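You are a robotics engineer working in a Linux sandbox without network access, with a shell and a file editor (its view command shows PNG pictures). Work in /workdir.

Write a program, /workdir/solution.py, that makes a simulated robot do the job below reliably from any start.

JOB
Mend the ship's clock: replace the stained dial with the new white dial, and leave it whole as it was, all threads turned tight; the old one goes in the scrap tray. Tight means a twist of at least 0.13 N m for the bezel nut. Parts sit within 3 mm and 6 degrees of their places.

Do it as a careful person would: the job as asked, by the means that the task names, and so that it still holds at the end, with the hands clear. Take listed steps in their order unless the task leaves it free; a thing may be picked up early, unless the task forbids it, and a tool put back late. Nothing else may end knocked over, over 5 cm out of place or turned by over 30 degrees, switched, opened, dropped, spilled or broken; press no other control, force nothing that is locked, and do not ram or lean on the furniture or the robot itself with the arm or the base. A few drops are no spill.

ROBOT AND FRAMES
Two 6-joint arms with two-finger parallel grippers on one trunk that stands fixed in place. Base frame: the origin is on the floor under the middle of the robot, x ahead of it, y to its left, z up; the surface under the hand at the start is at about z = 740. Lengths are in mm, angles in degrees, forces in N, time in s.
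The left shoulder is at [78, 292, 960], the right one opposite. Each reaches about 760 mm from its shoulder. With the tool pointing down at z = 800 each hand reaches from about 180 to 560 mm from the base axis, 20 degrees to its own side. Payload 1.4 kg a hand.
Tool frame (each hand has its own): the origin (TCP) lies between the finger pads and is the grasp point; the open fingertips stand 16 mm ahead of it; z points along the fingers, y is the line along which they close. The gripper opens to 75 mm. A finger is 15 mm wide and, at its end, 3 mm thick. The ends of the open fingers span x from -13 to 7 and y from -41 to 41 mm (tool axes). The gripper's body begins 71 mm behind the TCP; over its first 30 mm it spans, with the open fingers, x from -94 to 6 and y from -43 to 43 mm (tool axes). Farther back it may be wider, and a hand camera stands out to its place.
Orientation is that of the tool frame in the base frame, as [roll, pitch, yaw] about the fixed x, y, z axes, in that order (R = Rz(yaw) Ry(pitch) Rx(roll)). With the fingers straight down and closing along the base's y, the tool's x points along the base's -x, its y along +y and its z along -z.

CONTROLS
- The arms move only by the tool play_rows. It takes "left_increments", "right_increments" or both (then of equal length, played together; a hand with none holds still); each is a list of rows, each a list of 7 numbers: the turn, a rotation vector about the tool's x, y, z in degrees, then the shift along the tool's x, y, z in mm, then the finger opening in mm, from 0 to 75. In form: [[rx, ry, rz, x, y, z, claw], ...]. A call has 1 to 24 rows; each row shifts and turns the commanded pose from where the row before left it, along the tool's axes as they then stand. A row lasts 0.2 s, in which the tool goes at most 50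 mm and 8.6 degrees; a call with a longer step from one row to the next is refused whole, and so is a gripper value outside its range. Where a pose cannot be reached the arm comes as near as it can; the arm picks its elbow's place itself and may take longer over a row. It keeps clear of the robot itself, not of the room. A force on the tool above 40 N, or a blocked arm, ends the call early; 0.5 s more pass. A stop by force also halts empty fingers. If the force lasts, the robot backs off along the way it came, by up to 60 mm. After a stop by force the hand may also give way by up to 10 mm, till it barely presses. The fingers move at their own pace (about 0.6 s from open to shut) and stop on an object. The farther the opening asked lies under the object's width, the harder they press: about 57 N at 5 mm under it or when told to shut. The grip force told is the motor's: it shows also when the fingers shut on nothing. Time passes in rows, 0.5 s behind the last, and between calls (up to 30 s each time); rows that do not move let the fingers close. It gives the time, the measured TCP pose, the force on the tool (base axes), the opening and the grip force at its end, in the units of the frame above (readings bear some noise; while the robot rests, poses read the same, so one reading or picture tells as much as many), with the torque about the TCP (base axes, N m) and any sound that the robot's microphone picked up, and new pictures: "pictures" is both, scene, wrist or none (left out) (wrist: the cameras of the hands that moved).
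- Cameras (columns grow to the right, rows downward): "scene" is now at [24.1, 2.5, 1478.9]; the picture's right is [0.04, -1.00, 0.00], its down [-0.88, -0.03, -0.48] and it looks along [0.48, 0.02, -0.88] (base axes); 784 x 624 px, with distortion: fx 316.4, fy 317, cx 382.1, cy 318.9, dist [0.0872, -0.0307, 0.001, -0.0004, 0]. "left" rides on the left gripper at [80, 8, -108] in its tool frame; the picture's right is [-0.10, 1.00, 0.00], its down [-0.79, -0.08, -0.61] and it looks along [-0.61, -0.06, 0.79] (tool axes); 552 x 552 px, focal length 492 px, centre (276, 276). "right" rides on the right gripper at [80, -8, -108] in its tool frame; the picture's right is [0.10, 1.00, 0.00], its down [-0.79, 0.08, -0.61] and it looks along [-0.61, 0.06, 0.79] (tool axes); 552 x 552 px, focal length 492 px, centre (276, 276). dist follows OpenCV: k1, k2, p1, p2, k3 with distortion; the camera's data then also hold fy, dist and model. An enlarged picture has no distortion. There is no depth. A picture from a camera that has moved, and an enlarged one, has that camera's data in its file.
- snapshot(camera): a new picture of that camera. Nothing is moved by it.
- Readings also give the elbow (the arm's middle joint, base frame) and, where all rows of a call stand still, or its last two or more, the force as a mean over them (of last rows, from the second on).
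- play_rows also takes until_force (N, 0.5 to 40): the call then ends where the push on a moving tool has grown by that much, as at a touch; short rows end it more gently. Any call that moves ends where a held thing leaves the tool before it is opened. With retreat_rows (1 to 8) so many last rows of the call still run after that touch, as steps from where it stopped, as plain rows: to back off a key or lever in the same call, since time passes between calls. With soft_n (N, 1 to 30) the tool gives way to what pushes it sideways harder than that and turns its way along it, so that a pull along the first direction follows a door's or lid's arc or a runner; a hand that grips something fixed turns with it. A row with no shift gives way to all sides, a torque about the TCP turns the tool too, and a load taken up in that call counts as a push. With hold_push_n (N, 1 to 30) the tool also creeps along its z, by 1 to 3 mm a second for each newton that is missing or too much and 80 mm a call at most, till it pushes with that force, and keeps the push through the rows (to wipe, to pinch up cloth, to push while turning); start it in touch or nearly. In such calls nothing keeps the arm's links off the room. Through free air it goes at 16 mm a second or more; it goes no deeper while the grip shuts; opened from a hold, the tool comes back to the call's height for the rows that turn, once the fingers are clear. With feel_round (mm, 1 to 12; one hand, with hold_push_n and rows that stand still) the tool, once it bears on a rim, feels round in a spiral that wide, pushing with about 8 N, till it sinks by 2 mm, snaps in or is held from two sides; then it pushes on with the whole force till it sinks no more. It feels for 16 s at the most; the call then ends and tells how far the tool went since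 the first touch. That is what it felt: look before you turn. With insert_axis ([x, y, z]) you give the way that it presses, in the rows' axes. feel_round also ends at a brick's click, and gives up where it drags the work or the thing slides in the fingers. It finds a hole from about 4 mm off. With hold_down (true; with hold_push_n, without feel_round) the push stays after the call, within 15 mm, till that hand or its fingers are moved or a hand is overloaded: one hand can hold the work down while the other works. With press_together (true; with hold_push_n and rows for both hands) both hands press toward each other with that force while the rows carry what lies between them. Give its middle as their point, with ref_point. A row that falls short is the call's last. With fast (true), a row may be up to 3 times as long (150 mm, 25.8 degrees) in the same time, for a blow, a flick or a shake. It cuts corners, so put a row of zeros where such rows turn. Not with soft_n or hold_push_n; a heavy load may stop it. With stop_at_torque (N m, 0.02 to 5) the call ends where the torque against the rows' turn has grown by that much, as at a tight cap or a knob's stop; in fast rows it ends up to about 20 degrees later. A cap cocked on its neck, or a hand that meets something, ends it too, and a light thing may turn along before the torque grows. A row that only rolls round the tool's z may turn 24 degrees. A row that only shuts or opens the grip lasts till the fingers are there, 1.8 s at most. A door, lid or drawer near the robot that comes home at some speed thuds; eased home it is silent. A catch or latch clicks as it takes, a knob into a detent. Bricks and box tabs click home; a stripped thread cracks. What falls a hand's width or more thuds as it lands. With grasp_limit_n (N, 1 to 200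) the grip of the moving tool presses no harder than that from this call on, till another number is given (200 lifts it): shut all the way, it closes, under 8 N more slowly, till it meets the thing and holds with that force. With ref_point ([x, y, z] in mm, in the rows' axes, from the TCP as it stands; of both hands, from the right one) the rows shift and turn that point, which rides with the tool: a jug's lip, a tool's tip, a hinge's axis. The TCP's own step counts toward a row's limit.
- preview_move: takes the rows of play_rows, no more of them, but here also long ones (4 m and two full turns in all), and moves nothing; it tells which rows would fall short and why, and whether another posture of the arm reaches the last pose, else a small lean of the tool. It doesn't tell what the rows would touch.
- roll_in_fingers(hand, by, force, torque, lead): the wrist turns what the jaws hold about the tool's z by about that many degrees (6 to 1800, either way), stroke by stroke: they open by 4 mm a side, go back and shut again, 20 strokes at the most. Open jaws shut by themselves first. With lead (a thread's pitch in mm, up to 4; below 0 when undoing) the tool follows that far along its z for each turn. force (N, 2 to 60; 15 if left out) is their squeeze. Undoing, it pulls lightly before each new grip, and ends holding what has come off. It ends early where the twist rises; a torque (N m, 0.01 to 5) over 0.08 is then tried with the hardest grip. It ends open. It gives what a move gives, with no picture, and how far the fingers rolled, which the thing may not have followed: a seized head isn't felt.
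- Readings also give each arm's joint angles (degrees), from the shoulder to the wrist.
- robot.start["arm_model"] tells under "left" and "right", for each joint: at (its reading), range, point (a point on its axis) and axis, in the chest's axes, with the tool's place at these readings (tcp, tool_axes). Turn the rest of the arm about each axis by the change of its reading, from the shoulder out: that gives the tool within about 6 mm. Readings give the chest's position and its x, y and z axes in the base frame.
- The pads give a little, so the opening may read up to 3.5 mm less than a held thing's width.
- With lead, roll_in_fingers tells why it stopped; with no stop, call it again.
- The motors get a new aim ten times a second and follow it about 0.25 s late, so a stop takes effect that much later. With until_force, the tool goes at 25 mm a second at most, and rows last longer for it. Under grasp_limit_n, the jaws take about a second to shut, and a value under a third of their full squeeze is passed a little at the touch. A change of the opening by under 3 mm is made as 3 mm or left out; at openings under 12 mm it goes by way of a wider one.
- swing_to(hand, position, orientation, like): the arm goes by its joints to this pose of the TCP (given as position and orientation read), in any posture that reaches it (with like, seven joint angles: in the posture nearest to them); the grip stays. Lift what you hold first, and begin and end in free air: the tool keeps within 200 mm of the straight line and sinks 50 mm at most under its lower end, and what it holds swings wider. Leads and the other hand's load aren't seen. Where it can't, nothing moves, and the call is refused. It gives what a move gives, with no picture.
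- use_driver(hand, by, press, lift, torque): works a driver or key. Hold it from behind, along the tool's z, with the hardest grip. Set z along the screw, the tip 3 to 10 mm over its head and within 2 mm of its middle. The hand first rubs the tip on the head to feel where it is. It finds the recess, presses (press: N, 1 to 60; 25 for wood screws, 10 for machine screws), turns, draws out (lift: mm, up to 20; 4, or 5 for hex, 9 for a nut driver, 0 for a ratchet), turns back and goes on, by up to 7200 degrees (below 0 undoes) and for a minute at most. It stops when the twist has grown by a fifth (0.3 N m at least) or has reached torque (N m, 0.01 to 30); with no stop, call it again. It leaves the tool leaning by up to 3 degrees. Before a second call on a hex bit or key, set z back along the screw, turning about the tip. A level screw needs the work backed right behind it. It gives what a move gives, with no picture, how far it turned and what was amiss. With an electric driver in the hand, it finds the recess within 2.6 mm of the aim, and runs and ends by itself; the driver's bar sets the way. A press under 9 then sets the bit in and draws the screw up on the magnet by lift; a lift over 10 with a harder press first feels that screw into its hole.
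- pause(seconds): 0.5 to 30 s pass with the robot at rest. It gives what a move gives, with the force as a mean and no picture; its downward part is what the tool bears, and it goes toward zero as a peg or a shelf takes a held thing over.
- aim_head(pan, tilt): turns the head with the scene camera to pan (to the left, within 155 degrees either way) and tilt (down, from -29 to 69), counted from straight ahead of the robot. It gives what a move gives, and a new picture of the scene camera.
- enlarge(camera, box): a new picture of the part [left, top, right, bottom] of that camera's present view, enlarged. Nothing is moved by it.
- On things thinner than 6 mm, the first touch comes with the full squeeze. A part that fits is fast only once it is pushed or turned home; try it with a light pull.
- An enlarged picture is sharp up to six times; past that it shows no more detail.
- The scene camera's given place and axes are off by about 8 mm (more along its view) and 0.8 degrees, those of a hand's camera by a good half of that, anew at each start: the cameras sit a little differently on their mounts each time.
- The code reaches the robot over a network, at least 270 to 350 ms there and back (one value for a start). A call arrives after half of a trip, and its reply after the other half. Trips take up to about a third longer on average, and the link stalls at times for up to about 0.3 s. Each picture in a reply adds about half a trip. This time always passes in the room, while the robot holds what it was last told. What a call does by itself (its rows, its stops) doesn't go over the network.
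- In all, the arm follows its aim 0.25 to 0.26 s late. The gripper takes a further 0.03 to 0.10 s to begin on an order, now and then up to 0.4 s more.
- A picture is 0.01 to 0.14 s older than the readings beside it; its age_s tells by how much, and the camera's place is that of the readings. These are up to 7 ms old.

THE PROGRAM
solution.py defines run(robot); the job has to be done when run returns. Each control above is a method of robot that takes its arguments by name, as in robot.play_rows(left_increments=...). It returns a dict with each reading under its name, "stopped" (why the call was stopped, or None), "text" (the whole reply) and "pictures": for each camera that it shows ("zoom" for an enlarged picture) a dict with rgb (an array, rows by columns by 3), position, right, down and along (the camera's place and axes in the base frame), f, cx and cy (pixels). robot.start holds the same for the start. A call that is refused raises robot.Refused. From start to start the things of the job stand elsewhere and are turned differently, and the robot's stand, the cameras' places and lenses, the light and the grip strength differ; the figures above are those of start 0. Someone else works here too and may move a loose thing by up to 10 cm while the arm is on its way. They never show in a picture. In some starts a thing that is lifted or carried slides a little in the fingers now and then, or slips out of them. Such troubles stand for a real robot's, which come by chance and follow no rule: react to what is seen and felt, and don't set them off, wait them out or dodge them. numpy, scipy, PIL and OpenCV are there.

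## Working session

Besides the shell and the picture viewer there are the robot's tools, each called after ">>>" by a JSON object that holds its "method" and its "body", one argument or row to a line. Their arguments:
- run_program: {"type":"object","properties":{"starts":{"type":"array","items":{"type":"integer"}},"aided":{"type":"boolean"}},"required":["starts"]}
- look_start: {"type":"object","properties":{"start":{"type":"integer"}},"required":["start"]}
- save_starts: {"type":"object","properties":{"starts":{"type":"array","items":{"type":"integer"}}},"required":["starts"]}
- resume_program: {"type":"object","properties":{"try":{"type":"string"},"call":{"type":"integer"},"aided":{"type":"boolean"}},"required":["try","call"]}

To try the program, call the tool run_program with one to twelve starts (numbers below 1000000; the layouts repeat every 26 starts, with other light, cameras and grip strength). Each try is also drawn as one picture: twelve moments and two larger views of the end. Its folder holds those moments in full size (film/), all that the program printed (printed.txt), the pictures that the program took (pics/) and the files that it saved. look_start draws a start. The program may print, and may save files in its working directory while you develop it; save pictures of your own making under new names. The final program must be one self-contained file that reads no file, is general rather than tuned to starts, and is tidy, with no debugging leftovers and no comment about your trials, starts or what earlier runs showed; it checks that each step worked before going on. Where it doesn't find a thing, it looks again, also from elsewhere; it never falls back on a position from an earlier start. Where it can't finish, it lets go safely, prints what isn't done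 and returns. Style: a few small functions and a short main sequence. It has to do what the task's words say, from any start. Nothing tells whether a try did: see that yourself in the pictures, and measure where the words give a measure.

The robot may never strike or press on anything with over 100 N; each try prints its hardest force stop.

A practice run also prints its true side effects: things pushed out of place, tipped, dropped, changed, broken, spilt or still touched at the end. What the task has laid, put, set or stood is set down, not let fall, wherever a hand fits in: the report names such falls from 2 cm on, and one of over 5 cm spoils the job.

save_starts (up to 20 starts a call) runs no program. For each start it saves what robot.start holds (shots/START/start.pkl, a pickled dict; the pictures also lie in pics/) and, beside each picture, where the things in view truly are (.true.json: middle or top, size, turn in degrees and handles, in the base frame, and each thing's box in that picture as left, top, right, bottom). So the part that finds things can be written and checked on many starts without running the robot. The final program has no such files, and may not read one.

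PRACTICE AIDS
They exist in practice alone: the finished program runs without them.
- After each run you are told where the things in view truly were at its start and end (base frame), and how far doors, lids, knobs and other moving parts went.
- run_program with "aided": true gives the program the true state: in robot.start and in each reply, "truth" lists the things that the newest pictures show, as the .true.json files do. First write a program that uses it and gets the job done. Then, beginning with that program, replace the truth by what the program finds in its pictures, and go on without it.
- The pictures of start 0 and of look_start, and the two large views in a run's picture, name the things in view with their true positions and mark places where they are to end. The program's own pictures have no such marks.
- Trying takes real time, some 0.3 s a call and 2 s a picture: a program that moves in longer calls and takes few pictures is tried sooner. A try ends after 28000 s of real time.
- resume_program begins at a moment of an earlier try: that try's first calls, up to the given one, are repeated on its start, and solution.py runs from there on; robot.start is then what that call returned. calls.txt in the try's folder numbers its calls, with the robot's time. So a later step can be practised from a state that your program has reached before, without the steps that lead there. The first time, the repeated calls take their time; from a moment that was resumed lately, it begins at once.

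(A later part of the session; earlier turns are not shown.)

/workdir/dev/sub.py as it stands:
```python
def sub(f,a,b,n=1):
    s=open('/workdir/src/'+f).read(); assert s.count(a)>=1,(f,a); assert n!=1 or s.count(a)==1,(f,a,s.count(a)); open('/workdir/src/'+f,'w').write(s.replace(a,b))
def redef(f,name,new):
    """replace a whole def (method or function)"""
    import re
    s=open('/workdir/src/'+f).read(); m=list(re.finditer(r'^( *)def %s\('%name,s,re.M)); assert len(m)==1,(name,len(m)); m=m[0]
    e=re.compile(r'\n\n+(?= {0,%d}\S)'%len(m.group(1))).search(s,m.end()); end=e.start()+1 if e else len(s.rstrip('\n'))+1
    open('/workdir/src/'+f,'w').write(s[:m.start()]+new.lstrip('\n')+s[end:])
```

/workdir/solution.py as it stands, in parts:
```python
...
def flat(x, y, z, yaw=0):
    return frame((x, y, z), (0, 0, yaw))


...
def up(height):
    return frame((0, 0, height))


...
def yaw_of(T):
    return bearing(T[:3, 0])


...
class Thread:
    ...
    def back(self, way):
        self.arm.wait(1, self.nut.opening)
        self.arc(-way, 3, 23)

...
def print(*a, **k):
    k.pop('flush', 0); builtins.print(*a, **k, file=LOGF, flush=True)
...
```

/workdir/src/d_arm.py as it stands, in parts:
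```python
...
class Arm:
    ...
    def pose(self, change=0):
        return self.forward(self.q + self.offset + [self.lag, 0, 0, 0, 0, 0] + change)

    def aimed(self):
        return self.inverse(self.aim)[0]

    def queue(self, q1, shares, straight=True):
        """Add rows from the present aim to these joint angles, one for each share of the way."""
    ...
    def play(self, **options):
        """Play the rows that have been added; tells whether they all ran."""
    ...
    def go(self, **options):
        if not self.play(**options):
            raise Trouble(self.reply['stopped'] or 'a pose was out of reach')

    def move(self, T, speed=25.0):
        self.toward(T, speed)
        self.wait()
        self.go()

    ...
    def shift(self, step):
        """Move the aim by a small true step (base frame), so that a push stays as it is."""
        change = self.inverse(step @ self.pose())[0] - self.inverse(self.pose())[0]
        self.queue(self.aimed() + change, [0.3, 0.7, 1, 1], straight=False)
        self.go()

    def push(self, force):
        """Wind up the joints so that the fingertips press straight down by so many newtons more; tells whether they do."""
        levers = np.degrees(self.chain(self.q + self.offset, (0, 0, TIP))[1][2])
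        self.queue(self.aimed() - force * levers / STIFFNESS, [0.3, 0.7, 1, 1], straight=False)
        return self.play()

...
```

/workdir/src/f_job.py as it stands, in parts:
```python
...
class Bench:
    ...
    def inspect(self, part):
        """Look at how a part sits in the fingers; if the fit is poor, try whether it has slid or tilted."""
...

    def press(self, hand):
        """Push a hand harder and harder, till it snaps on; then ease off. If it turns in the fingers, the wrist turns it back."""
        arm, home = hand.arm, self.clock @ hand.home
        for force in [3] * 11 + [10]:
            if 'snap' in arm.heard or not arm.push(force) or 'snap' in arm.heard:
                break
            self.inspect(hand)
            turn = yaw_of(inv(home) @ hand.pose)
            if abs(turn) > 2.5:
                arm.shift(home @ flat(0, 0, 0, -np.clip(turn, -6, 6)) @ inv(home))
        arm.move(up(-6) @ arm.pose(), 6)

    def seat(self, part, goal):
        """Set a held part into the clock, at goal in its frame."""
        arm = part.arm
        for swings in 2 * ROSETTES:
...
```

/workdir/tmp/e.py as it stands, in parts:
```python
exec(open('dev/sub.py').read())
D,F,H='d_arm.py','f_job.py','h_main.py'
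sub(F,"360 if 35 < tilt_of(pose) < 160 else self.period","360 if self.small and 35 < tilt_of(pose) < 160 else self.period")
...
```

```bash
cd /workdir; grep -v "fit@" runs/051_start196/log.txt | grep -v "guide\|lift" | cut -c1-210 | head -150
```

```text
[0 0s 474r] STEP 8 install hour hand
[8 699s 483r]   touch tip [ 299.67 -143.1    -1.  ] head 32.7 z [0.46 0.34] aim-read [-0.65 -0.49 -5.46] F [-0.4, 0.3, 4.9] T [-0.07, -0.01, -0.04] w 23.0 0.0
[9 701s 483r] take hour hand rel[-174.09  -54.46  -48.17    0.1    -0.18  -50.04] h=-48.1 tip [ 300.03 -144.36   -1.08] head 32.8 z [0.37 0.28] aim-read [-1.35  1.11 -5.36] F [-0.84, -0.23, 4.33] T [-0.05, 0.01
[24 731s 511r] hover hour hand rel[-0.85 -0.02 17.07 -0.71  0.29  0.04] h=17.1 tip [268.58  34.59  64.15] head 83.9 z [-0.26  0.24] aim-read [0.63 0.9  0.64] F [0.0, -1.1, -0.2] T [-0.02, 0.0, -0.02] w 11.3 51.
[32 754s 534r] lower hour hand -> True rel[-0.3  -0.35  2.06 -0.31  0.22 -0.29] h=2.1 tip [269.    35.08  49.14] head 84.9 z [-0.34  0.6 ] aim-read [-0.05  1.11 -2.34] F [0.0, 1.6, 2.0] T [-0.03, 0.04, 0.01] w 
[33 757s 537r]   press rows 4 [-0.24 -0.08  1.57 -0.21  0.23 -0.26] h=1.6 F [-0.7, -0.4, 4.3]
[34 757s 538r]    seen [-0.26 -0.03  1.57 -0.    0.21 -0.43] [('clock case', [270, 45, 783], -61, 0), ('hour hand', [265, 53, 793], -62, 0)]
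[35 759s 540r]   press rows 4 [-0.27  0.07  1.12  0.07  0.42 -0.61] h=1.1 F [0.3, -0.1, 6.9]
[36 759s 541r]    seen [-0.28  0.04  1.12  0.09  0.45 -0.61] [('clock case', [270, 45, 783], -61, 0), ('hour hand', [265, 53, 793], -62, 0)]
[37 761s 543r]   press rows 4 [-0.24  0.15  0.6   0.1   0.35 -0.56] h=0.6 F [-0.3, 0.0, 9.0]
[38 761s 544r]    seen [-0.2   0.19  0.61  0.06  0.38 -0.72] [('clock case', [270, 45, 783], -61, 0), ('hour hand', [265, 53, 793], -62, 0)]
[39 764s 546r]   press rows 4 [-0.35  0.26  0.26 -0.03  0.17 -0.7 ] h=0.3 F [0.1, -1.3, 11.9]
[40 764s 547r]    seen [-0.39  0.25  0.26  0.15  0.15 -0.7 ] [('clock case', [270, 45, 783], -61, 0), ('hour hand', [265, 53, 793], -62, 1)]
[41 766s 549r]   press rows 4 [-0.47  0.62 -0.43  0.25  0.16 -0.74] h=-0.4 F [-1.4, -4.1, 13.8]
[42 766s 550r]    seen [-0.46  0.63 -0.42  0.38  0.18 -0.85] [('clock case', [270, 45, 783], -61, 0), ('hour hand', [266, 53, 793], -62, 0)]
[43 768s 553r]   press rows 4 [-0.49  0.75 -0.64  0.56  0.5  -0.83] h=-0.6 F [-1.4, -0.9, 16.8]
[44 768s 554r]    seen [-0.47  0.79 -0.64  0.62  0.5  -0.99] [('clock case', [270, 45, 783], -61, 0), ('hour hand', [266, 53, 793], -63, 0)]
   [45 play_rows] heard: snap
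[45 770s 557r]   press rows 4 [-0.68  0.78 -2.46  0.53  0.39 -1.06] h=-2.5 F [-0.7, -0.8, 19.4]
[46 773s 561r] press hour hand rel[-0.43 -0.44 -0.24  0.16  0.16 -0.72] h=-0.2 tip [269.16  34.92  46.83] head 85.1 z [-0.25  0.7 ] aim-read [-0.43 -0.44 -8.34] F [0.6, 0.2, 3.7] T [-0.11, -0.01, 0.12] w 10.9 5
[48 777s 564r] release hour hand
[50 777s 566r] gauge hour hand -> [ 0.17 -0.2  -0.29  0.86  0.4  -8.04] tip [268.45  33.38  61.05] head 85.4 z [-0.4   0.28] aim-read [0.74 2.04 5.51] F [-1.2, -2.4, -1.9] T [0.04, -0.03, 0.02] w 23.0 0.1
install: the hour hand does not sit right
[58 794s 576r] gauge hour hand -> [ 0.46  0.04  0.87  0.02  0.93 -8.66] tip [266.08  34.51 140.14] head -51.9 z [ 2.83 -4.32] aim-read [3.76 0.72 0.1 ] F [-2.59, 2.14, -0.95] T [-0.05, 0.0, -0.01] w 74.5 0.1
[58 794s 576r] SEEK hour hand [268.61  34.25 787.  ] yaw 75 tilt 0 home [('hour hand', [267, 53, 792], -69, 0)]
[66 814s 588r]   touch tip [263.61  27.34  46.17] head 55.2 z [ 0.16 -0.01] aim-read [ 0.57 -0.11 -8.23] F [0.3, 0.8, 4.1] T [-0.01, 0.08, 0.02] w 23.0 0.0
   [69 play_rows] heard: pop
[80 838s 613r]   touch tip [269.18  34.71  46.38] head 75.3 z [ 0.05 -0.06] aim-read [ 0.4   0.28 -6.35] F [-0.2, 0.2, 3.9] T [-0.01, 0.09, -0.01] w 23.4 0.0
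[81 839s 616r] take hour hand rel[ 0.04  0.29  0.78 -0.    0.   -8.66] h=0.8 tip [268.53  34.73  46.51] head 75.2 z [-0.16 -0.12] aim-read [ 1.    0.28 -6.45] F [-1.42, -2.1, 3.05] T [-0.01, 0.05, 0.03] w 11.7 
[89 858s 630r] release hour hand
[97 871s 638r]   touch tip [416.57 -57.24  -0.98] head 38.7 z [-0.06 -0.25] aim-read [-1.18 -0.48 -8.76] F [2.3, 0.8, 4.7] T [0.04, 0.13, -0.01] w 22.6 0.1
[98 872s 639r] take hour hand rel[ -74.28 -156.91  -48.06    0.01    0.29  -45.05] h=-48.1 tip [416.42 -56.9   -1.03] head 38.8 z [ 0.16 -0.05] aim-read [-0.98 -0.78 -8.76] F [0.03, -0.5, 3.59] T [0.03, 0.06, -
[113 902s 668r] hover hour hand rel[-0.37 -0.1  17.56 -1.25  0.22 -0.07] h=17.6 tip [268.62  34.96  64.6 ] head 84.1 z [0.27 0.66] aim-read [1.02 0.09 1.2 ] F [-0.5, -1.4, -0.7] T [0.0, -0.03, -0.03] w 11.3 52.
[121 925s 691r] lower hour hand -> True rel[-0.6  -0.33  2.27 -1.03  0.66 -0.26] h=2.3 tip [268.8   34.72  49.3 ] head 86.1 z [-0.02  0.45] aim-read [ 1.    0.45 -1.55] F [-0.1, -0.3, 1.6] T [-0.03, 0.05, 0.01]
[122 929s 694r]   press rows 4 [-0.48 -0.23  1.75 -1.02  0.56 -0.23] h=1.7 F [0.7, 0.2, 4.4]
[123 929s 695r]    seen [-0.48 -0.24  1.75 -1.04  0.65 -0.28] [('clock case', [269, 45, 783], -61, 0), ('hour hand', [266, 53, 793], -62, 0)]
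[124 931s 697r]   press rows 4 [-0.03  0.23  1.06 -0.94  0.66 -0.31] h=1.1 F [0.4, 0.1, 7.0]
[125 931s 698r]    seen [-0.    0.24  1.06 -0.9   0.55 -0.49] [('clock case', [269, 45, 783], -61, 0), ('hour hand', [266, 53, 793], -62, 0)]
[126 934s 700r]   press rows 4 [ 0.15  0.74  0.86 -0.89  0.55 -0.39] h=0.9 F [-0.3, 0.2, 9.4]
[127 934s 701r]    seen [ 0.13  0.75  0.86 -1.    0.46 -0.55] [('clock case', [269, 45, 783], -61, 0), ('hour hand', [266, 53, 793], -62, 0)]
[128 936s 704r]   press rows 4 [-0.08  1.12  0.47 -0.9   0.48 -0.53] h=0.5 F [-0.3, -0.3, 11.5]
[129 936s 705r]    seen [-0.09  1.11  0.48 -0.98  0.58 -0.51] [('clock case', [269, 45, 783], -61, 0), ('hour hand', [266, 53, 793], -62, 0)]
[130 938s 707r]   press rows 4 [ 0.03  1.28  0.19 -0.88  0.59 -0.38] h=0.2 F [0.4, 0.2, 15.6]
[131 938s 708r]    seen [ 0.13  1.34  0.19 -0.71  0.17 -1.07] [('clock case', [269, 45, 783], -61, 0), ('hour hand', [266, 53, 793], -62, 0)]
[132 941s 710r]   press rows 4 [-0.    1.4  -0.31 -0.71  0.17 -1.08] h=-0.3 F [-0.4, -0.2, 16.4]
[133 941s 711r]    seen [ 0.15  1.49 -0.31 -0.6   0.09 -5.05] [('clock case', [269, 45, 783], -61, 0), ('hour hand', [266, 53, 793], -66, 0)]
[135 944s 716r]   press rows 4 [ 0.54  2.   -1.23 -0.32 -0.19 -0.61] h=-1.2 F [0.5, 1.1, 20.2]
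[136 944s 717r]    seen [ 0.63  2.   -1.23 -0.17 -0.29 -2.71] [('clock case', [269, 45, 783], -61, 0), ('hour hand', [266, 53, 793], -64, 0)]
[138 948s 721r]   press rows 4 [ 0.53  1.93 -1.59 -0.04 -0.17  0.09] h=-1.5 F [-0.3, 0.4, 24.2]
[139 948s 722r]    seen [ 0.56  2.   -1.59  0.33 -0.14 -0.63] [('clock case', [269, 45, 783], -61, 0), ('hour hand', [266, 53, 793], -61, 0)]
   [140 play_rows] heard: snap
[140 951s 725r]   press rows 4 [ 0.47  2.27 -2.87  0.43 -0.11 -0.55] h=-2.8 F [-0.5, -0.7, 24.7]
[141 954s 729r] press hour hand rel[ 0.28  0.6  -0.35 -0.14 -0.26 -0.38] h=-0.2 tip [268.03  35.29  46.68] head -266.2 z [-0.31  0.73] aim-read [-0.89  0.08 -8.63] F [-0.8, -1.3, 3.6] T [-0.05, -0.01, 0.09] w 1
[143 958s 733r] release hour hand
[145 958s 736r] gauge hour hand -> [ 0.03  0.19  0.01  0.26  0.42 -0.33] tip [267.15  33.16  59.99] head -266.1 z [-0.36  0.24] aim-read [1.11 1.49 6.21] F [0.0, 0.0, -1.6] T [0.04, -0.02, 0.03] w 23.0 0.0
[145 958s 736r] DONE [('clock case', [269, 45, 783], -61, 0), ('hour hand', [265, 53, 792], -61, 0)] [268.74  34.17 787.     0.     0.    83.41]
[145 958s 736r] STEP 9 install minute hand
[153 977s 744r]   touch tip [495.16 289.39  -1.21] head 2.3 z [-0.11  0.13] aim-read [ 1.66  0.98 -8.55] F [-1.6, 0.9, 4.6] T [0.06, -0.08, 0.0] w 22.6 0.0
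[154 979s 745r] take minute hand rel[ 61.79 336.98 -57.29  -0.02   0.14  33.67] h=-57.3 tip [495.77 290.11  -0.99] head 2.2 z [-0.12  0.34] aim-read [ 1.06  0.28 -8.75] F [-0.5, 0.25, 3.41] T [-0.02, -0.07, -0.
[168 1002s 769r] hover minute hand rel[-1.12 -0.24  7.49 -0.44  0.02  0.08] h=7.5 tip [267.61  34.48  63.8 ] head -32.4 z [ 1.04 -1.06] aim-read [2.44 0.98 0.44] F [-0.7, 0.9, -0.9] T [0.03, 0.01, -0.03] w 11.3
[172 1014s 784r] lower minute hand -> True rel[-0.52  0.19  2.04 -0.41 -0.08  0.94] h=2.1 tip [268.34  34.57  58.35] head -32.6 z [ 0.92 -0.95] aim-read [ 2.51  1.12 -2.6 ] F [-0.5, -0.1, 1.2] T [0.01, 0.02, 0.
[173 1017s 786r]   press rows 4 [-0.65  0.47  1.64 -0.32 -0.09  1.04] h=1.7 F [0.3, 0.1, 3.4]
[174 1017s 787r]    seen [-0.59  0.39  1.64 -0.61 -0.58  2.25] [('clock case', [269, 45, 783], -61, 0), ('minute hand', [279, 34, 802], -59, 0)]
[175 1020s 790r]   press rows 4 [-0.62  0.61  1.24 -0.51 -0.58  2.24] h=1.5 F [0.9, -1.3, 8.6]
[176 1020s 791r]    seen [-0.61  0.57  1.24 -0.54 -0.93  2.61] [('clock case', [269, 45, 783], -61, 0), ('minute hand', [279, 34, 801], -59, 0)]
[178 1024s 796r]   press rows 4 [-0.58  0.39  0.98 -0.54 -0.97  0.51] h=1.4 F [-0.4, 0.6, 10.0]
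[179 1024s 797r]    seen [-0.57  0.41  0.98 -0.5  -1.02  1.08] [('clock case', [269, 45, 783], -61, 0), ('minute hand', [278, 34, 801], -60, 0)]
   [180 play_rows] heard: snap
[180 1026s 799r]   press rows 4 [-0.53  0.26 -0.31 -0.6  -1.11  0.95] h=0.2 F [-0.8, 0.5, 13.8]
[181 1028s 802r] press minute hand rel[-0.88 -0.25  0.32 -0.81 -1.19  0.98] h=0.8 tip [267.8   34.52  56.64] head -34.7 z [ 1.05 -1.19] aim-read [ 1.15  0.78 -6.54] F [1.5, -0.8, 3.6] T [0.15, 0.09, -0.04] w 10
[183 1031s 805r] release minute hand
[185 1031s 806r] gauge minute hand -> [ 0.4   0.1  -0.98  0.14  0.66  0.45] tip [267.54  34.68  72.43] head -34.8 z [ 1.08 -1.34] aim-read [ 1.88 -0.22  3.01] F [-0.3, -0.2, -0.6] T [0.01, -0.03, 0.01] w 23.0 0
[185 1031s 806r] DONE [('clock case', [269, 45, 783], -61, 0), ('minute hand', [278, 34, 800], -60, 0)] [268.83  34.04 796.     0.     0.   -30.95]
[185 1031s 806r] ALL DONE
[186 1036s 808r] end
```

```bash
cd /workdir; python - <<'EOF'
exec(open('dev/sub.py').read())
redef('f_job.py', 'press', '''
    def press(self, hand):
        """Push a hand harder and harder, till it snaps on; then ease off. If it turns in the fingers, the wrist turns it back."""
        arm, home = hand.arm, self.clock @ hand.home
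        for force in [3] * 11 + [10]:
            if 'snap' in arm.heard:
                break
            self.inspect(hand)
            turn = yaw_of(inv(home) @ hand.pose)
            if abs(turn) > 2.5:
                arm.shift(home @ flat(0, 0, 0, -np.clip(turn, -6, 6)) @ inv(home))
            if not arm.push(force):
                break
        arm.move(up(-6) @ arm.pose(), 6)
''')
sub('d_arm.py', '''        self.queue(self.aimed() + change, [0.3, 0.7, 1, 1], straight=False)
        self.go()
''', '''        self.queue(self.aimed() + change, [0.3, 0.7, 1, 1], straight=False)
        self.play()
''')
EOF
cat src/[a-y]_*.py > solution.py; cp solution.py solution_final_052.py; cp -r src src_052; python -m pyflakes solution.py 2>/dev/null; python -c "
import importlib.util as u
s=u.spec_from_file_location('s','solution.py'); m=u.module_from_spec(s); s.loader.exec_module(m); print('ok')"; diff solution.py solution_final_048.py
```

```text
ok
518,523d517
<     def shift(self, step):
<         """Move the aim by a small true step (base frame), so that a push stays as it is."""
<         change = self.inverse(step @ self.pose())[0] - self.inverse(self.pose())[0]
<         self.queue(self.aimed() + change, [0.3, 0.7, 1, 1], straight=False)
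<         self.play()
< 
724d717
<         self.turn = 0.0  # a hand stands turned by so much
728,731d720
<     def lodged(self):
<         """Its pose in the clock, while it is at home."""
<         return up(self.out) @ self.home @ flat(0, 0, 0, self.turn)
< 
809c798
<         return self.clock @ part.lodged() if part.pose is None else part.pose
---
>         return self.clock @ up(part.out) @ part.home if part.pose is None else part.pose
816c805
<                 shape += part.shape.placed(part.lodged())
---
>                 shape += part.shape.placed(up(part.out) @ part.home)
977d965
<         part.turn = yaw_of(off) if part in self.hands else 0.0
1213c1201
<         return part.height(inv(self.clock @ part.lodged()) @ part.arm.pose() @ part.held)
---
>         return part.height(inv(self.clock @ up(part.out) @ part.home) @ part.arm.pose() @ part.held)
1247,1249c1235,1236
<     def press(self, hand):
<         """Push a hand harder and harder, till it snaps on; then ease off. If it turns in the fingers, the wrist turns it back."""
<         arm, home = hand.arm, self.clock @ hand.home
---
>     def press(self, arm):
>         """Push harder and harder, till something snaps; then ease off."""
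1251,1257c1238
<             if 'snap' in arm.heard:
<                 break
<             self.inspect(hand)
<             turn = yaw_of(inv(home) @ hand.pose)
<             if abs(turn) > 2.5:
<                 arm.shift(home @ flat(0, 0, 0, -np.clip(turn, -6, 6)) @ inv(home))
<             if not arm.push(force):
---
>             if 'snap' in arm.heard or not arm.push(force):
1273c1254
<             self.press(part)
---
>             self.press(arm)
1537c1518
<         return abs((inv(bench.tray.pose) @ bench.pose(dial))[:2, 3]).max() < 21 and tilt_of(bench.pose(dial)) < 5
---
>         return abs((inv(bench.tray.pose) @ bench.pose(dial))[:2, 3]).max() < 24
1543d1523
<     bench.seek(dial)
1545c1525
<         raise Trouble('the stained dial does not lie flat in the tray')
---
>         raise Trouble('the stained dial is not in the tray')
1579c1559
<     """Find the clock and all loose things anew, and then clear away those that crowd a part."""
---
>     """Find the clock and the other loose things anew, and clear away those that crowd a part."""
1581,1582d1560
<     found = [other for other in sorted(bench.loose(part), key=lambda other: -other.size) if bench.search(other)]
<     bench.search(part)
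1584,1585c1562,1563
<     for other in found:
<         if other in bench.loose() and other not in (bench.tray, bench.old):
---
>     for other in sorted(bench.loose(part), key=lambda other: -other.size):
>         if bench.search(other) and other in bench.loose() and other not in (bench.tray, bench.old):
1592c1570
<     for count in range(10):
---
>     for count in range(7):
1596c1574
<                 if count % 3 == 2:
---
>                 if count in (2, 5):
```

>>> {"method": "run_program", "body": {
  "starts": [202,203,204,205,206,207,208,209,210,211,212,213]
}}

```text
start 202: the program ran to its end; ended at 1601 s after 616 calls; force stops 0; side effects: none; picture: runs/052_start202/film.png
truly, at the start (base frame, mm): clock case middle [435.0, 73.0, 783.0], turned -26.0 degrees; white dial middle [402.0, 293.0, 745.0], turned -73.0 degrees; glazed bezel middle [429.0, 59.0, 800.0], turned -26.0 degrees; hour hand middle [428.0, 77.0, 792.0], turned -26.0 degrees; minute hand middle [449.0, 69.0, 800.0], turned -26.0 degrees; bezel nut middle [504.0, 73.0, 822.0], turned -26.0 degrees; bezel nut middle [393.0, 127.0, 822.0], turned -26.0 degrees; bezel nut middle [402.0, 4.0, 822.0], turned -26.0 degrees; stained dial middle [434.0, 70.0, 789.0], turned -26.0 degrees; scrap tray top [480.0, -232.0, 744.0], turned -90.0 degrees; scrap tray middle [480.0, -232.0, 748.0], turned -90.0 degrees; red lock knob middle [338.0, 472.0, 746.0], turned -90.0 degrees; steel clamp nut middle [280.0, 472.0, 747.0], turned -90.0 degrees; rest saddle middle [417.0, 474.0, 759.0], turned -90.0 degrees; tailstock middle [508.0, 469.0, 780.0], turned -90.0 degrees; tail runner middle [350.0, 582.0, 766.0], turned -90.0 degrees
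truly, at the end (base frame, mm): clock case middle [435.0, 73.0, 783.0], turned -27.0 degrees; white dial middle [434.0, 70.0, 789.0], turned -27.0 degrees; glazed bezel middle [428.0, 60.0, 800.0], turned -27.0 degrees; hour hand middle [427.0, 77.0, 792.0], turned -27.0 degrees; minute hand middle [449.0, 69.0, 800.0], turned -26.0 degrees; bezel nut middle [503.0, 72.0, 822.0], turned 91.0 degrees; bezel nut middle [394.0, 128.0, 822.0], turned -74.0 degrees; bezel nut middle [400.0, 5.0, 822.0], turned 91.0 degrees; stained dial middle [486.0, -236.0, 749.0], turned -131.0 degrees; scrap tray top [480.0, -232.0, 744.0], turned -90.0 degrees; steel clamp nut middle [280.0, 472.0, 747.0], turned -90.0 degrees; red lock knob middle [338.0, 472.0, 746.0], turned -90.0 degrees; rest saddle middle [417.0, 474.0, 759.0], turned -90.0 degrees; tail runner middle [350.0, 582.0, 766.0], turned -90.0 degrees; scrap tray middle [480.0, -232.0, 748.0], turned -90.0 degrees; tailstock middle [508.0, 469.0, 780.0], turned -90.0 degrees
install: the bezel is not in its place
The clock is mended.

start 203: the program ran to its end; ended at 1470 s after 573 calls; force stops 0; side effects: none; picture: runs/052_start203/film.png
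truly, at the start (base frame, mm): clock case middle [452.0, 8.0, 783.0], turned -100.0 degrees; white dial middle [241.0, 155.0, 745.0], turned -107.0 degrees; glazed bezel middle [437.0, 11.0, 800.0], turned -100.0 degrees; hour hand middle [454.0, 17.0, 792.0], turned -100.0 degrees; minute hand middle [452.0, -7.0, 800.0], turned -100.0 degrees; bezel nut middle [471.0, -58.0, 822.0], turned -100.0 degrees; bezel nut middle [493.0, 63.0, 822.0], turned -100.0 degrees; bezel nut middle [377.0, 22.0, 822.0], turned -100.0 degrees; stained dial middle [449.0, 9.0, 789.0], turned -100.0 degrees; scrap tray top [430.0, -232.0, 744.0], turned -90.0 degrees; scrap tray middle [430.0, -232.0, 748.0], turned -90.0 degrees; red lock knob middle [288.0, 472.0, 746.0], turned -90.0 degrees; steel clamp nut middle [230.0, 472.0, 747.0], turned -90.0 degrees; rest saddle middle [367.0, 474.0, 759.0], turned -90.0 degrees; tailstock middle [458.0, 469.0, 780.0], turned -90.0 degrees; ship clock leaflet middle [704.0, 29.0, 873.0], turned -87.0 degrees
truly, at the end (base frame, mm): clock case middle [452.0, 7.0, 783.0], turned -101.0 degrees; white dial middle [449.0, 8.0, 789.0], turned -101.0 degrees; glazed bezel middle [438.0, 10.0, 800.0], turned -102.0 degrees; hour hand middle [454.0, 16.0, 792.0], turned -102.0 degrees; minute hand middle [452.0, -7.0, 800.0], turned -99.0 degrees; bezel nut middle [470.0, -59.0, 822.0], turned 153.0 degrees; bezel nut middle [494.0, 61.0, 822.0], turned 75.0 degrees; bezel nut middle [377.0, 22.0, 822.0], turned 89.0 degrees; stained dial middle [430.0, -234.0, 749.0], turned -73.0 degrees; scrap tray top [430.0, -232.0, 744.0], turned -90.0 degrees; red lock knob middle [288.0, 472.0, 746.0], turned -90.0 degrees; steel clamp nut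 middle [230.0, 472.0, 747.0], turned -90.0 degrees; rest saddle middle [367.0, 474.0, 759.0], turned -90.0 degrees; tail runner middle [300.0, 582.0, 766.0], turned -90.0 degrees; tailstock middle [458.0, 469.0, 780.0], turned -90.0 degrees; scrap tray middle [430.0, -232.0, 748.0], turned -90.0 degrees
The clock is mended.

start 204: the program ran to its end; ended at 1631 s after 644 calls; force stops 0; side effects: none; picture: runs/052_start204/film.png
truly, at the start (base frame, mm): clock case middle [370.0, 48.0, 783.0], turned -74.0 degrees; white dial middle [432.0, 277.0, 745.0], turned -8.0 degrees; glazed bezel middle [355.0, 44.0, 800.0], turned -74.0 degrees; hour hand middle [368.0, 57.0, 792.0], turned -74.0 degrees; minute hand middle [376.0, 35.0, 800.0], turned -74.0 degrees; bezel nut middle [415.0, -3.0, 822.0], turned -74.0 degrees; bezel nut middle [382.0, 116.0, 822.0], turned -74.0 degrees; bezel nut middle [296.0, 28.0, 822.0], turned -74.0 degrees; stained dial middle [366.0, 47.0, 789.0], turned -74.0 degrees; scrap tray top [430.0, -182.0, 744.0], turned -90.0 degrees; scrap tray middle [430.0, -182.0, 748.0], turned -90.0 degrees; ship clock leaflet middle [657.0, 7.0, 873.0], turned -92.0 degrees
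truly, at the end (base frame, mm): clock case middle [370.0, 49.0, 783.0], turned -74.0 degrees; white dial middle [366.0, 48.0, 789.0], turned -74.0 degrees; glazed bezel middle [355.0, 45.0, 800.0], turned -74.0 degrees; hour hand middle [367.0, 57.0, 792.0], turned -74.0 degrees; minute hand middle [376.0, 36.0, 800.0], turned -72.0 degrees; bezel nut middle [415.0, -2.0, 822.0], turned 123.0 degrees; bezel nut middle [382.0, 116.0, 822.0], turned 77.0 degrees; bezel nut middle [296.0, 28.0, 822.0], turned 85.0 degrees; stained dial middle [433.0, -187.0, 749.0], turned -125.0 degrees; scrap tray top [430.0, -182.0, 744.0], turned -90.0 degrees; red lock knob middle [288.0, 522.0, 746.0], turned -90.0 degrees; steel clamp nut middle [230.0, 522.0, 747.0], turned -90.0 degrees; rest saddle middle [367.0, 524.0, 759.0], turned -90.0 degrees; tailstock middle [458.0, 519.0, 780.0], turned -90.0 degrees; tail runner middle [300.0, 632.0, 766.0], turned -90.0 degrees; scrap tray middle [430.0, -182.0, 748.0], turned -90.0 degrees
install: the white dial does not sit right
The clock is mended.

start 205: the program ran to its end; ended at 1565 s after 591 calls; force stops 0; side effects: none; picture: runs/052_start205/film.png
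truly, at the start (base frame, mm): clock case middle [353.0, 31.0, 783.0], turned -122.0 degrees; white dial middle [440.0, 262.0, 745.0], turned 176.0 degrees; glazed bezel middle [340.0, 39.0, 800.0], turned -122.0 degrees; hour hand middle [358.0, 39.0, 792.0], turned -122.0 degrees; minute hand middle [347.0, 18.0, 800.0], turned -122.0 degrees; bezel nut middle [346.0, -37.0, 822.0], turned -122.0 degrees; bezel nut middle [411.0, 67.0, 822.0], turned -122.0 degrees; bezel nut middle [288.0, 72.0, 822.0], turned -122.0 degrees; stained dial middle [350.0, 33.0, 789.0], turned -122.0 degrees; scrap tray top [480.0, -182.0, 744.0], turned -90.0 degrees; scrap tray middle [480.0, -182.0, 748.0], turned -90.0 degrees; ship clock leaflet middle [708.0, 44.0, 873.0], turned -87.0 degrees
truly, at the end (base frame, mm): clock case middle [353.0, 31.0, 783.0], turned -122.0 degrees; white dial middle [351.0, 33.0, 789.0], turned -122.0 degrees; glazed bezel middle [341.0, 39.0, 800.0], turned -122.0 degrees; hour hand middle [358.0, 38.0, 792.0], turned -123.0 degrees; minute hand middle [348.0, 18.0, 800.0], turned -121.0 degrees; bezel nut middle [346.0, -37.0, 822.0], turned 5.0 degrees; bezel nut middle [411.0, 67.0, 822.0], turned 44.0 degrees; bezel nut middle [289.0, 72.0, 822.0], turned 14.0 degrees; stained dial middle [481.0, -181.0, 749.0], turned -146.0 degrees; scrap tray top [480.0, -182.0, 744.0], turned -90.0 degrees; steel clamp nut middle [280.0, 522.0, 747.0], turned -90.0 degrees; red lock knob middle [338.0, 522.0, 746.0], turned -90.0 degrees; rest saddle middle [417.0, 524.0, 759.0], turned -90.0 degrees; tail runner middle [350.0, 632.0, 766.0], turned -90.0 degrees; tailstock middle [508.0, 519.0, 780.0], turned -90.0 degrees; scrap tray middle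 [480.0, -182.0, 748.0], turned -90.0 degrees
install: the fingers do not get down beside the hour hand
The clock is mended.

start 206: the program ran to its end; ended at 1754 s after 656 calls; force stops 0; side effects: none; picture: runs/052_start206/film.png
truly, at the start (base frame, mm): clock case middle [351.0, 113.0, 783.0], turned -103.0 degrees; white dial middle [275.0, 308.0, 745.0], turned 41.0 degrees; glazed bezel middle [336.0, 116.0, 800.0], turned -103.0 degrees; hour hand middle [353.0, 121.0, 792.0], turned -103.0 degrees; minute hand middle [350.0, 98.0, 800.0], turned -103.0 degrees; bezel nut middle [367.0, 46.0, 822.0], turned -103.0 degrees; bezel nut middle [394.0, 166.0, 822.0], turned -103.0 degrees; bezel nut middle [276.0, 130.0, 822.0], turned -103.0 degrees; stained dial middle [347.0, 114.0, 789.0], turned -103.0 degrees; scrap tray top [574.0, 34.0, 744.0], turned -45.0 degrees; ship clock leaflet middle [486.0, 424.0, 873.0], turned -34.0 degrees; scrap tray middle [574.0, 34.0, 748.0], turned -45.0 degrees
truly, at the end (base frame, mm): clock case middle [351.0, 113.0, 783.0], turned -102.0 degrees; white dial middle [348.0, 113.0, 789.0], turned -102.0 degrees; glazed bezel middle [336.0, 115.0, 800.0], turned -102.0 degrees; hour hand middle [354.0, 121.0, 792.0], turned -105.0 degrees; minute hand middle [351.0, 98.0, 800.0], turned -101.0 degrees; bezel nut middle [368.0, 46.0, 822.0], turned 22.0 degrees; bezel nut middle [394.0, 166.0, 822.0], turned 52.0 degrees; bezel nut middle [277.0, 129.0, 822.0], turned 50.0 degrees; stained dial middle [571.0, 35.0, 749.0], turned -114.0 degrees; scrap tray top [574.0, 34.0, 744.0], turned -45.0 degrees; ship clock leaflet middle [486.0, 424.0, 873.0], turned -34.0 degrees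; tailstock middle [98.0, 549.0, 780.0], turned -45.0 degrees; rest saddle middle [30.0, 488.0, 759.0], turned -45.0 degrees
install: the minute hand is not in its place
The clock is mended.

start 207: the program ran to its end; ended at 1453 s after 579 calls; force stops 0; side effects: none; picture: runs/052_start207/film.png
truly, at the start (base frame, mm): clock case middle [381.0, -36.0, 783.0], turned -85.0 degrees; white dial middle [423.0, 150.0, 745.0], turned 89.0 degrees; glazed bezel middle [366.0, -38.0, 800.0], turned -85.0 degrees; hour hand middle [381.0, -28.0, 792.0], turned -85.0 degrees; minute hand middle [385.0, -51.0, 800.0], turned -85.0 degrees; bezel nut middle [417.0, -95.0, 822.0], turned -85.0 degrees; bezel nut middle [406.0, 28.0, 822.0], turned -85.0 degrees; bezel nut middle [305.0, -43.0, 822.0], turned -85.0 degrees; stained dial middle [378.0, -37.0, 789.0], turned -85.0 degrees; scrap tray top [430.0, -282.0, 744.0], turned -90.0 degrees; scrap tray middle [430.0, -282.0, 748.0], turned -90.0 degrees; ship clock leaflet middle [630.0, 35.0, 873.0], turned -96.0 degrees; steel clamp nut middle [230.0, 422.0, 747.0], turned -90.0 degrees; red lock knob middle [288.0, 422.0, 746.0], turned -90.0 degrees
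truly, at the end (base frame, mm): clock case middle [381.0, -36.0, 783.0], turned -84.0 degrees; white dial middle [378.0, -36.0, 789.0], turned -84.0 degrees; glazed bezel middle [365.0, -37.0, 800.0], turned -85.0 degrees; hour hand middle [380.0, -27.0, 792.0], turned -84.0 degrees; minute hand middle [385.0, -50.0, 800.0], turned -83.0 degrees; bezel nut middle [417.0, -94.0, 822.0], turned 32.0 degrees; bezel nut middle [404.0, 28.0, 822.0], turned 72.0 degrees; bezel nut middle [305.0, -44.0, 822.0], turned 76.0 degrees; stained dial middle [429.0, -286.0, 749.0], turned -126.0 degrees; scrap tray top [430.0, -282.0, 744.0], turned -90.0 degrees; red lock knob middle [288.0, 422.0, 746.0], turned -90.0 degrees; steel clamp nut middle [230.0, 422.0, 747.0], turned -90.0 degrees; rest saddle middle [367.0, 424.0, 759.0], turned -90.0 degrees; tail runner middle [300.0, 532.0, 766.0], turned -90.0 degrees; tailstock middle [458.0, 419.0, 780.0], turned -90.0 degrees; scrap tray middle [430.0, -282.0, 748.0], turned -90.0 degrees
install: stopped in row 4 (right hand): the held thing left the tool; the commanded pose is now the measured one
The clock is mended.

start 208: the program ran to its end; ended at 1600 s after 663 calls; force stops 0; side effects: none; picture: runs/052_start208/film.png
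truly, at the start (base frame, mm): clock case middle [380.0, 77.0, 783.0], turned -106.0 degrees; white dial middle [629.0, 258.0, 745.0], turned -102.0 degrees; glazed bezel middle [365.0, 81.0, 800.0], turned -106.0 degrees; hour hand middle [382.0, 86.0, 792.0], turned -106.0 degrees; minute hand middle [377.0, 63.0, 800.0], turned -106.0 degrees; bezel nut middle [391.0, 10.0, 822.0], turned -106.0 degrees; bezel nut middle [426.0, 128.0, 822.0], turned -106.0 degrees; bezel nut middle [306.0, 99.0, 822.0], turned -106.0 degrees; stained dial middle [376.0, 78.0, 789.0], turned -106.0 degrees; red lock knob middle [338.0, 472.0, 746.0], turned -90.0 degrees; steel clamp nut middle [280.0, 472.0, 747.0], turned -90.0 degrees; rest saddle middle [417.0, 474.0, 759.0], turned -90.0 degrees; tailstock middle [508.0, 469.0, 780.0], turned -90.0 degrees; scrap tray middle [480.0, -232.0, 748.0], turned -90.0 degrees; tail runner middle [350.0, 582.0, 766.0], turned -90.0 degrees
truly, at the end (base frame, mm): clock case middle [380.0, 77.0, 783.0], turned -105.0 degrees; white dial middle [376.0, 78.0, 789.0], turned -105.0 degrees; glazed bezel middle [365.0, 81.0, 800.0], turned -105.0 degrees; hour hand middle [382.0, 85.0, 792.0], turned -107.0 degrees; minute hand middle [378.0, 62.0, 800.0], turned -104.0 degrees; bezel nut middle [393.0, 10.0, 822.0], turned 69.0 degrees; bezel nut middle [425.0, 128.0, 822.0], turned 83.0 degrees; bezel nut middle [306.0, 97.0, 822.0], turned 94.0 degrees; stained dial middle [483.0, -228.0, 749.0], turned 154.0 degrees; scrap tray top [480.0, -232.0, 744.0], turned -90.0 degrees; steel clamp nut middle [280.0, 472.0, 747.0], turned -90.0 degrees; red lock knob middle [338.0, 472.0, 746.0], turned -90.0 degrees; rest saddle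 middle [417.0, 474.0, 759.0], turned -90.0 degrees; tail runner middle [350.0, 582.0, 766.0], turned -90.0 degrees; scrap tray middle [480.0, -232.0, 748.0], turned -90.0 degrees; tailstock middle [508.0, 469.0, 780.0], turned -90.0 degrees
install: the white dial does not sit right
screw_on: the fingers do not get down beside the bezel nut
screw_on: the bezel nut is not in its place
The clock is mended.

start 209: the program ran to its end; ended at 1671 s after 631 calls; force stops 0; side effects: none; picture: runs/052_start209/film.png
truly, at the start (base frame, mm): clock case middle [487.0, 65.0, 783.0], turned -110.0 degrees; white dial middle [491.0, 292.0, 745.0], turned -86.0 degrees; glazed bezel middle [472.0, 70.0, 800.0], turned -110.0 degrees; hour hand middle [490.0, 73.0, 792.0], turned -110.0 degrees; minute hand middle [484.0, 51.0, 800.0], turned -110.0 degrees; bezel nut middle [494.0, -3.0, 822.0], turned -110.0 degrees; bezel nut middle [536.0, 113.0, 822.0], turned -110.0 degrees; bezel nut middle [415.0, 91.0, 822.0], turned -110.0 degrees; stained dial middle [483.0, 66.0, 789.0], turned -110.0 degrees; scrap tray top [419.0, -141.0, 744.0], turned -83.0 degrees; scrap tray middle [419.0, -141.0, 748.0], turned -83.0 degrees; steel clamp nut middle [280.0, 472.0, 747.0], turned -90.0 degrees; red lock knob middle [338.0, 472.0, 746.0], turned -90.0 degrees; rest saddle middle [417.0, 474.0, 759.0], turned -90.0 degrees; ship clock leaflet middle [710.0, 39.0, 873.0], turned -89.0 degrees; tailstock middle [508.0, 469.0, 780.0], turned -90.0 degrees
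truly, at the end (base frame, mm): clock case middle [486.0, 66.0, 783.0], turned -110.0 degrees; white dial middle [482.0, 66.0, 789.0], turned -110.0 degrees; glazed bezel middle [472.0, 71.0, 800.0], turned -110.0 degrees; hour hand middle [489.0, 74.0, 792.0], turned -110.0 degrees; minute hand middle [483.0, 51.0, 800.0], turned -109.0 degrees; bezel nut middle [493.0, -3.0, 822.0], turned -118.0 degrees; bezel nut middle [535.0, 113.0, 822.0], turned -87.0 degrees; bezel nut middle [414.0, 92.0, 822.0], turned 44.0 degrees; stained dial middle [419.0, -145.0, 749.0], turned -112.0 degrees; scrap tray top [419.0, -141.0, 744.0], turned -83.0 degrees; steel clamp nut middle [280.0, 472.0, 747.0], turned -90.0 degrees; red lock knob middle [338.0, 472.0, 746.0], turned -90.0 degrees; rest saddle middle [417.0, 474.0, 759.0], turned -90.0 degrees; tail runner middle [350.0, 582.0, 766.0], turned -90.0 degrees; tailstock middle [508.0, 469.0, 780.0], turned -90.0 degrees; scrap tray middle [419.0, -141.0, 748.0], turned -83.0 degrees
The clock is mended.

start 210: the program ran to its end; ended at 1620 s after 655 calls; force stops 1, the hardest at 40 N; side effects: none; picture: runs/052_start210/film.png
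truly, at the start (base frame, mm): clock case middle [390.0, 77.0, 783.0], turned -51.0 degrees; white dial middle [293.0, 304.0, 745.0], turned 162.0 degrees; glazed bezel middle [378.0, 67.0, 800.0], turned -51.0 degrees; hour hand middle [385.0, 83.0, 792.0], turned -51.0 degrees; minute hand middle [401.0, 67.0, 800.0], turned -51.0 degrees; bezel nut middle [452.0, 48.0, 822.0], turned -51.0 degrees; bezel nut middle [374.0, 143.0, 822.0], turned -51.0 degrees; bezel nut middle [331.0, 28.0, 822.0], turned -51.0 degrees; stained dial middle [387.0, 74.0, 789.0], turned -51.0 degrees; scrap tray top [430.0, -182.0, 744.0], turned -90.0 degrees; scrap tray middle [430.0, -182.0, 748.0], turned -90.0 degrees; ship clock leaflet middle [663.0, 86.0, 873.0], turned -103.0 degrees; red lock knob middle [288.0, 522.0, 746.0], turned -90.0 degrees; rest saddle middle [367.0, 524.0, 759.0], turned -90.0 degrees; tailstock middle [458.0, 519.0, 780.0], turned -90.0 degrees
truly, at the end (base frame, mm): clock case middle [389.0, 77.0, 783.0], turned -50.0 degrees; white dial middle [387.0, 75.0, 789.0], turned -50.0 degrees; glazed bezel middle [378.0, 67.0, 800.0], turned -51.0 degrees; hour hand middle [384.0, 84.0, 792.0], turned -51.0 degrees; minute hand middle [400.0, 67.0, 800.0], turned -49.0 degrees; bezel nut middle [452.0, 49.0, 822.0], turned 111.0 degrees; bezel nut middle [373.0, 143.0, 822.0], turned 82.0 degrees; bezel nut middle [331.0, 28.0, 822.0], turned 20.0 degrees; stained dial middle [433.0, -172.0, 749.0], turned -135.0 degrees; scrap tray top [430.0, -182.0, 744.0], turned -90.0 degrees; red lock knob middle [288.0, 522.0, 746.0], turned -90.0 degrees; steel clamp nut middle [230.0, 522.0, 747.0], turned -90.0 degrees; rest saddle middle [367.0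, 524.0, 759.0], turned -90.0 degrees; tailstock middle [458.0, 519.0, 780.0], turned -90.0 degrees; tail runner middle [300.0, 632.0, 766.0], turned -90.0 degrees; scrap tray middle [430.0, -182.0, 748.0], turned -90.0 degrees
take_off: stopped in row 12 (left hand): the held thing left the tool; the commanded pose is now the measured one
scrap: stopped in row 7 (right hand): the held thing left the tool; the commanded pose is now the measured one
scrap: stopped in row 5 (right hand): the force on the tool passed its limit at 40 N (the readings are from after the stop); the commanded pose is now the measured one
install: stopped in row 5 (left hand): the held thing left the tool; the commanded pose is now the measured one
The clock is mended.

start 211: the program ran to its end; ended at 1464 s after 570 calls; force stops 0; side effects: none; picture: runs/052_start211/film.png
truly, at the start (base frame, mm): clock case middle [390.0, 44.0, 783.0], turned -43.0 degrees; white dial middle [395.0, 244.0, 745.0], turned 92.0 degrees; glazed bezel middle [380.0, 33.0, 800.0], turned -43.0 degrees; hour hand middle [384.0, 50.0, 792.0], turned -43.0 degrees; minute hand middle [402.0, 36.0, 800.0], turned -43.0 degrees; bezel nut middle [456.0, 24.0, 822.0], turned -43.0 degrees; bezel nut middle [366.0, 108.0, 822.0], turned -43.0 degrees; bezel nut middle [338.0, -12.0, 822.0], turned -43.0 degrees; stained dial middle [388.0, 41.0, 789.0], turned -43.0 degrees; scrap tray top [530.0, -182.0, 744.0], turned -90.0 degrees; scrap tray middle [530.0, -182.0, 748.0], turned -90.0 degrees; steel clamp nut middle [330.0, 522.0, 747.0], turned -90.0 degrees; red lock knob middle [388.0, 522.0, 746.0], turned -90.0 degrees; rest saddle middle [467.0, 524.0, 759.0], turned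 -90.0 degrees; tailstock middle [558.0, 519.0, 780.0], turned -90.0 degrees
truly, at the end (base frame, mm): clock case middle [390.0, 44.0, 783.0], turned -42.0 degrees; white dial middle [388.0, 42.0, 789.0], turned -43.0 degrees; glazed bezel middle [380.0, 33.0, 800.0], turned -42.0 degrees; hour hand middle [384.0, 50.0, 792.0], turned -43.0 degrees; minute hand middle [402.0, 36.0, 800.0], turned -42.0 degrees; bezel nut middle [456.0, 25.0, 822.0], turned 67.0 degrees; bezel nut middle [365.0, 108.0, 822.0], turned 170.0 degrees; bezel nut middle [339.0, -12.0, 822.0], turned 132.0 degrees; stained dial middle [541.0, -181.0, 749.0], turned -87.0 degrees; scrap tray top [530.0, -182.0, 744.0], turned -90.0 degrees; steel clamp nut middle [330.0, 522.0, 747.0], turned -90.0 degrees; rest saddle middle [467.0, 524.0, 759.0], turned -90.0 degrees; scrap tray middle [530.0, -182.0, 748.0], turned -90.0 degrees; tailstock middle [558.0, 519.0, 780.0], turned -90.0 degrees; step chuck middle [400.0, 747.0, 766.0], turned -90.0 degrees
install: the hour hand is not in its place
The clock is mended.

start 212: the program ran to its end; ended at 1671 s after 630 calls; force stops 0; side effects: none; picture: runs/052_start212/film.png
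truly, at the start (base frame, mm): clock case middle [324.0, -9.0, 783.0], turned -130.0 degrees; white dial middle [431.0, 179.0, 745.0], turned -179.0 degrees; glazed bezel middle [313.0, 0.0, 800.0], turned -130.0 degrees; hour hand middle [330.0, -3.0, 792.0], turned -130.0 degrees; minute hand middle [317.0, -22.0, 800.0], turned -130.0 degrees; bezel nut middle [308.0, -76.0, 822.0], turned -130.0 degrees; bezel nut middle [387.0, 18.0, 822.0], turned -130.0 degrees; bezel nut middle [266.0, 40.0, 822.0], turned -130.0 degrees; stained dial middle [322.0, -7.0, 789.0], turned -130.0 degrees; scrap tray top [480.0, -232.0, 744.0], turned -90.0 degrees; scrap tray middle [480.0, -232.0, 748.0], turned -90.0 degrees
truly, at the end (base frame, mm): clock case middle [324.0, -9.0, 783.0], turned -130.0 degrees; white dial middle [322.0, -6.0, 789.0], turned -130.0 degrees; glazed bezel middle [312.0, 1.0, 800.0], turned -130.0 degrees; hour hand middle [330.0, -2.0, 792.0], turned -130.0 degrees; minute hand middle [316.0, -21.0, 800.0], turned -131.0 degrees; bezel nut middle [307.0, -75.0, 822.0], turned -8.0 degrees; bezel nut middle [387.0, 19.0, 822.0], turned 37.0 degrees; bezel nut middle [266.0, 41.0, 822.0], turned 31.0 degrees; stained dial middle [485.0, -233.0, 749.0], turned -155.0 degrees; scrap tray top [480.0, -232.0, 744.0], turned -90.0 degrees; steel clamp nut middle [280.0, 472.0, 747.0], turned -90.0 degrees; red lock knob middle [338.0, 472.0, 746.0], turned -90.0 degrees; rest saddle middle [417.0, 474.0, 759.0], turned -90.0 degrees; tail runner middle [350.0, 582.0, 766.0], turned -90.0 degrees; tailstock middle [508.0, 469.0, 780.0], turned -90.0 degrees; scrap tray middle [480.0, -232.0, 748.0], turned -90.0 degrees
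The clock is mended.

start 213: the program ran to its end; ended at 1521 s after 610 calls; force stops 0; side effects: none; picture: runs/052_start213/film.png
truly, at the start (base frame, mm): clock case middle [368.0, -29.0, 783.0], turned -115.0 degrees; white dial middle [368.0, 195.0, 745.0], turned 9.0 degrees; glazed bezel middle [354.0, -22.0, 800.0], turned -115.0 degrees; hour hand middle [371.0, -21.0, 792.0], turned -115.0 degrees; minute hand middle [364.0, -43.0, 800.0], turned -115.0 degrees; bezel nut middle [369.0, -97.0, 822.0], turned -115.0 degrees; bezel nut middle [421.0, 15.0, 822.0], turned -115.0 degrees; bezel nut middle [298.0, 3.0, 822.0], turned -115.0 degrees; stained dial middle [365.0, -27.0, 789.0], turned -115.0 degrees; scrap tray top [430.0, -232.0, 744.0], turned -90.0 degrees; scrap tray middle [430.0, -232.0, 748.0], turned -90.0 degrees; ship clock leaflet middle [663.0, 76.0, 873.0], turned -89.0 degrees
truly, at the end (base frame, mm): clock case middle [367.0, -29.0, 783.0], turned -115.0 degrees; white dial middle [365.0, -27.0, 789.0], turned -115.0 degrees; glazed bezel middle [354.0, -22.0, 800.0], turned -116.0 degrees; hour hand middle [371.0, -21.0, 792.0], turned -115.0 degrees; minute hand middle [363.0, -43.0, 800.0], turned -116.0 degrees; bezel nut middle [368.0, -97.0, 822.0], turned -11.0 degrees; bezel nut middle [421.0, 14.0, 822.0], turned 122.0 degrees; bezel nut middle [298.0, 4.0, 822.0], turned 59.0 degrees; stained dial middle [430.0, -233.0, 749.0], turned -142.0 degrees; scrap tray top [430.0, -232.0, 744.0], turned -90.0 degrees; red lock knob middle [288.0, 472.0, 746.0], turned -90.0 degrees; steel clamp nut middle [230.0, 472.0, 747.0], turned -90.0 degrees; rest saddle middle [367.0, 474.0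, 759.0], turned -90.0 degrees; tail runner middle [300.0, 582.0, 766.0], turned -90.0 degrees; tailstock middle [458.0, 469.0, 780.0], turned -90.0 degrees; scrap tray middle [430.0, -232.0, 748.0], turned -90.0 degrees
screw_on: the bezel nut is not in its place
screw_on: the fingers do not get down beside the bezel nut
The clock is mended.
```

```bash
cd /workdir; cmp solution.py solution_final_052.py && echo same; ls runs/052_start210 runs/052_start210/film; python - <<'EOF'
from PIL import Image, ImageDraw
import glob
ims=[]
for s in range(202,214):
    im=Image.open(f'runs/052_start{s}/film.png'); 
    if s==202: print(im.size)
EOF
cat runs/052_start210/printed.txt; grep -n -i "stop\|left the" runs/052_start210/calls.txt | head
```

```text
same
runs/052_start210:
calls.txt
film
film.png
pics
printed.txt
solution.py

runs/052_start210/film:
00_0s.png
01_47s.png
02_88s.png
03_148s.png
04_223s.png
05_364s.png
06_531s.png
07_772s.png
08_903s.png
09_1118s.png
10_1324s.png
11_1620s.png
(1280, 1000)
take_off: stopped in row 12 (left hand): the held thing left the tool; the commanded pose is now the measured one
scrap: stopped in row 7 (right hand): the held thing left the tool; the commanded pose is now the measured one
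scrap: stopped in row 5 (right hand): the force on the tool passed its limit at 40 N (the readings are from after the stop); the commanded pose is now the measured one
install: stopped in row 5 (left hand): the held thing left the tool; the commanded pose is now the measured one
The clock is mended.
```

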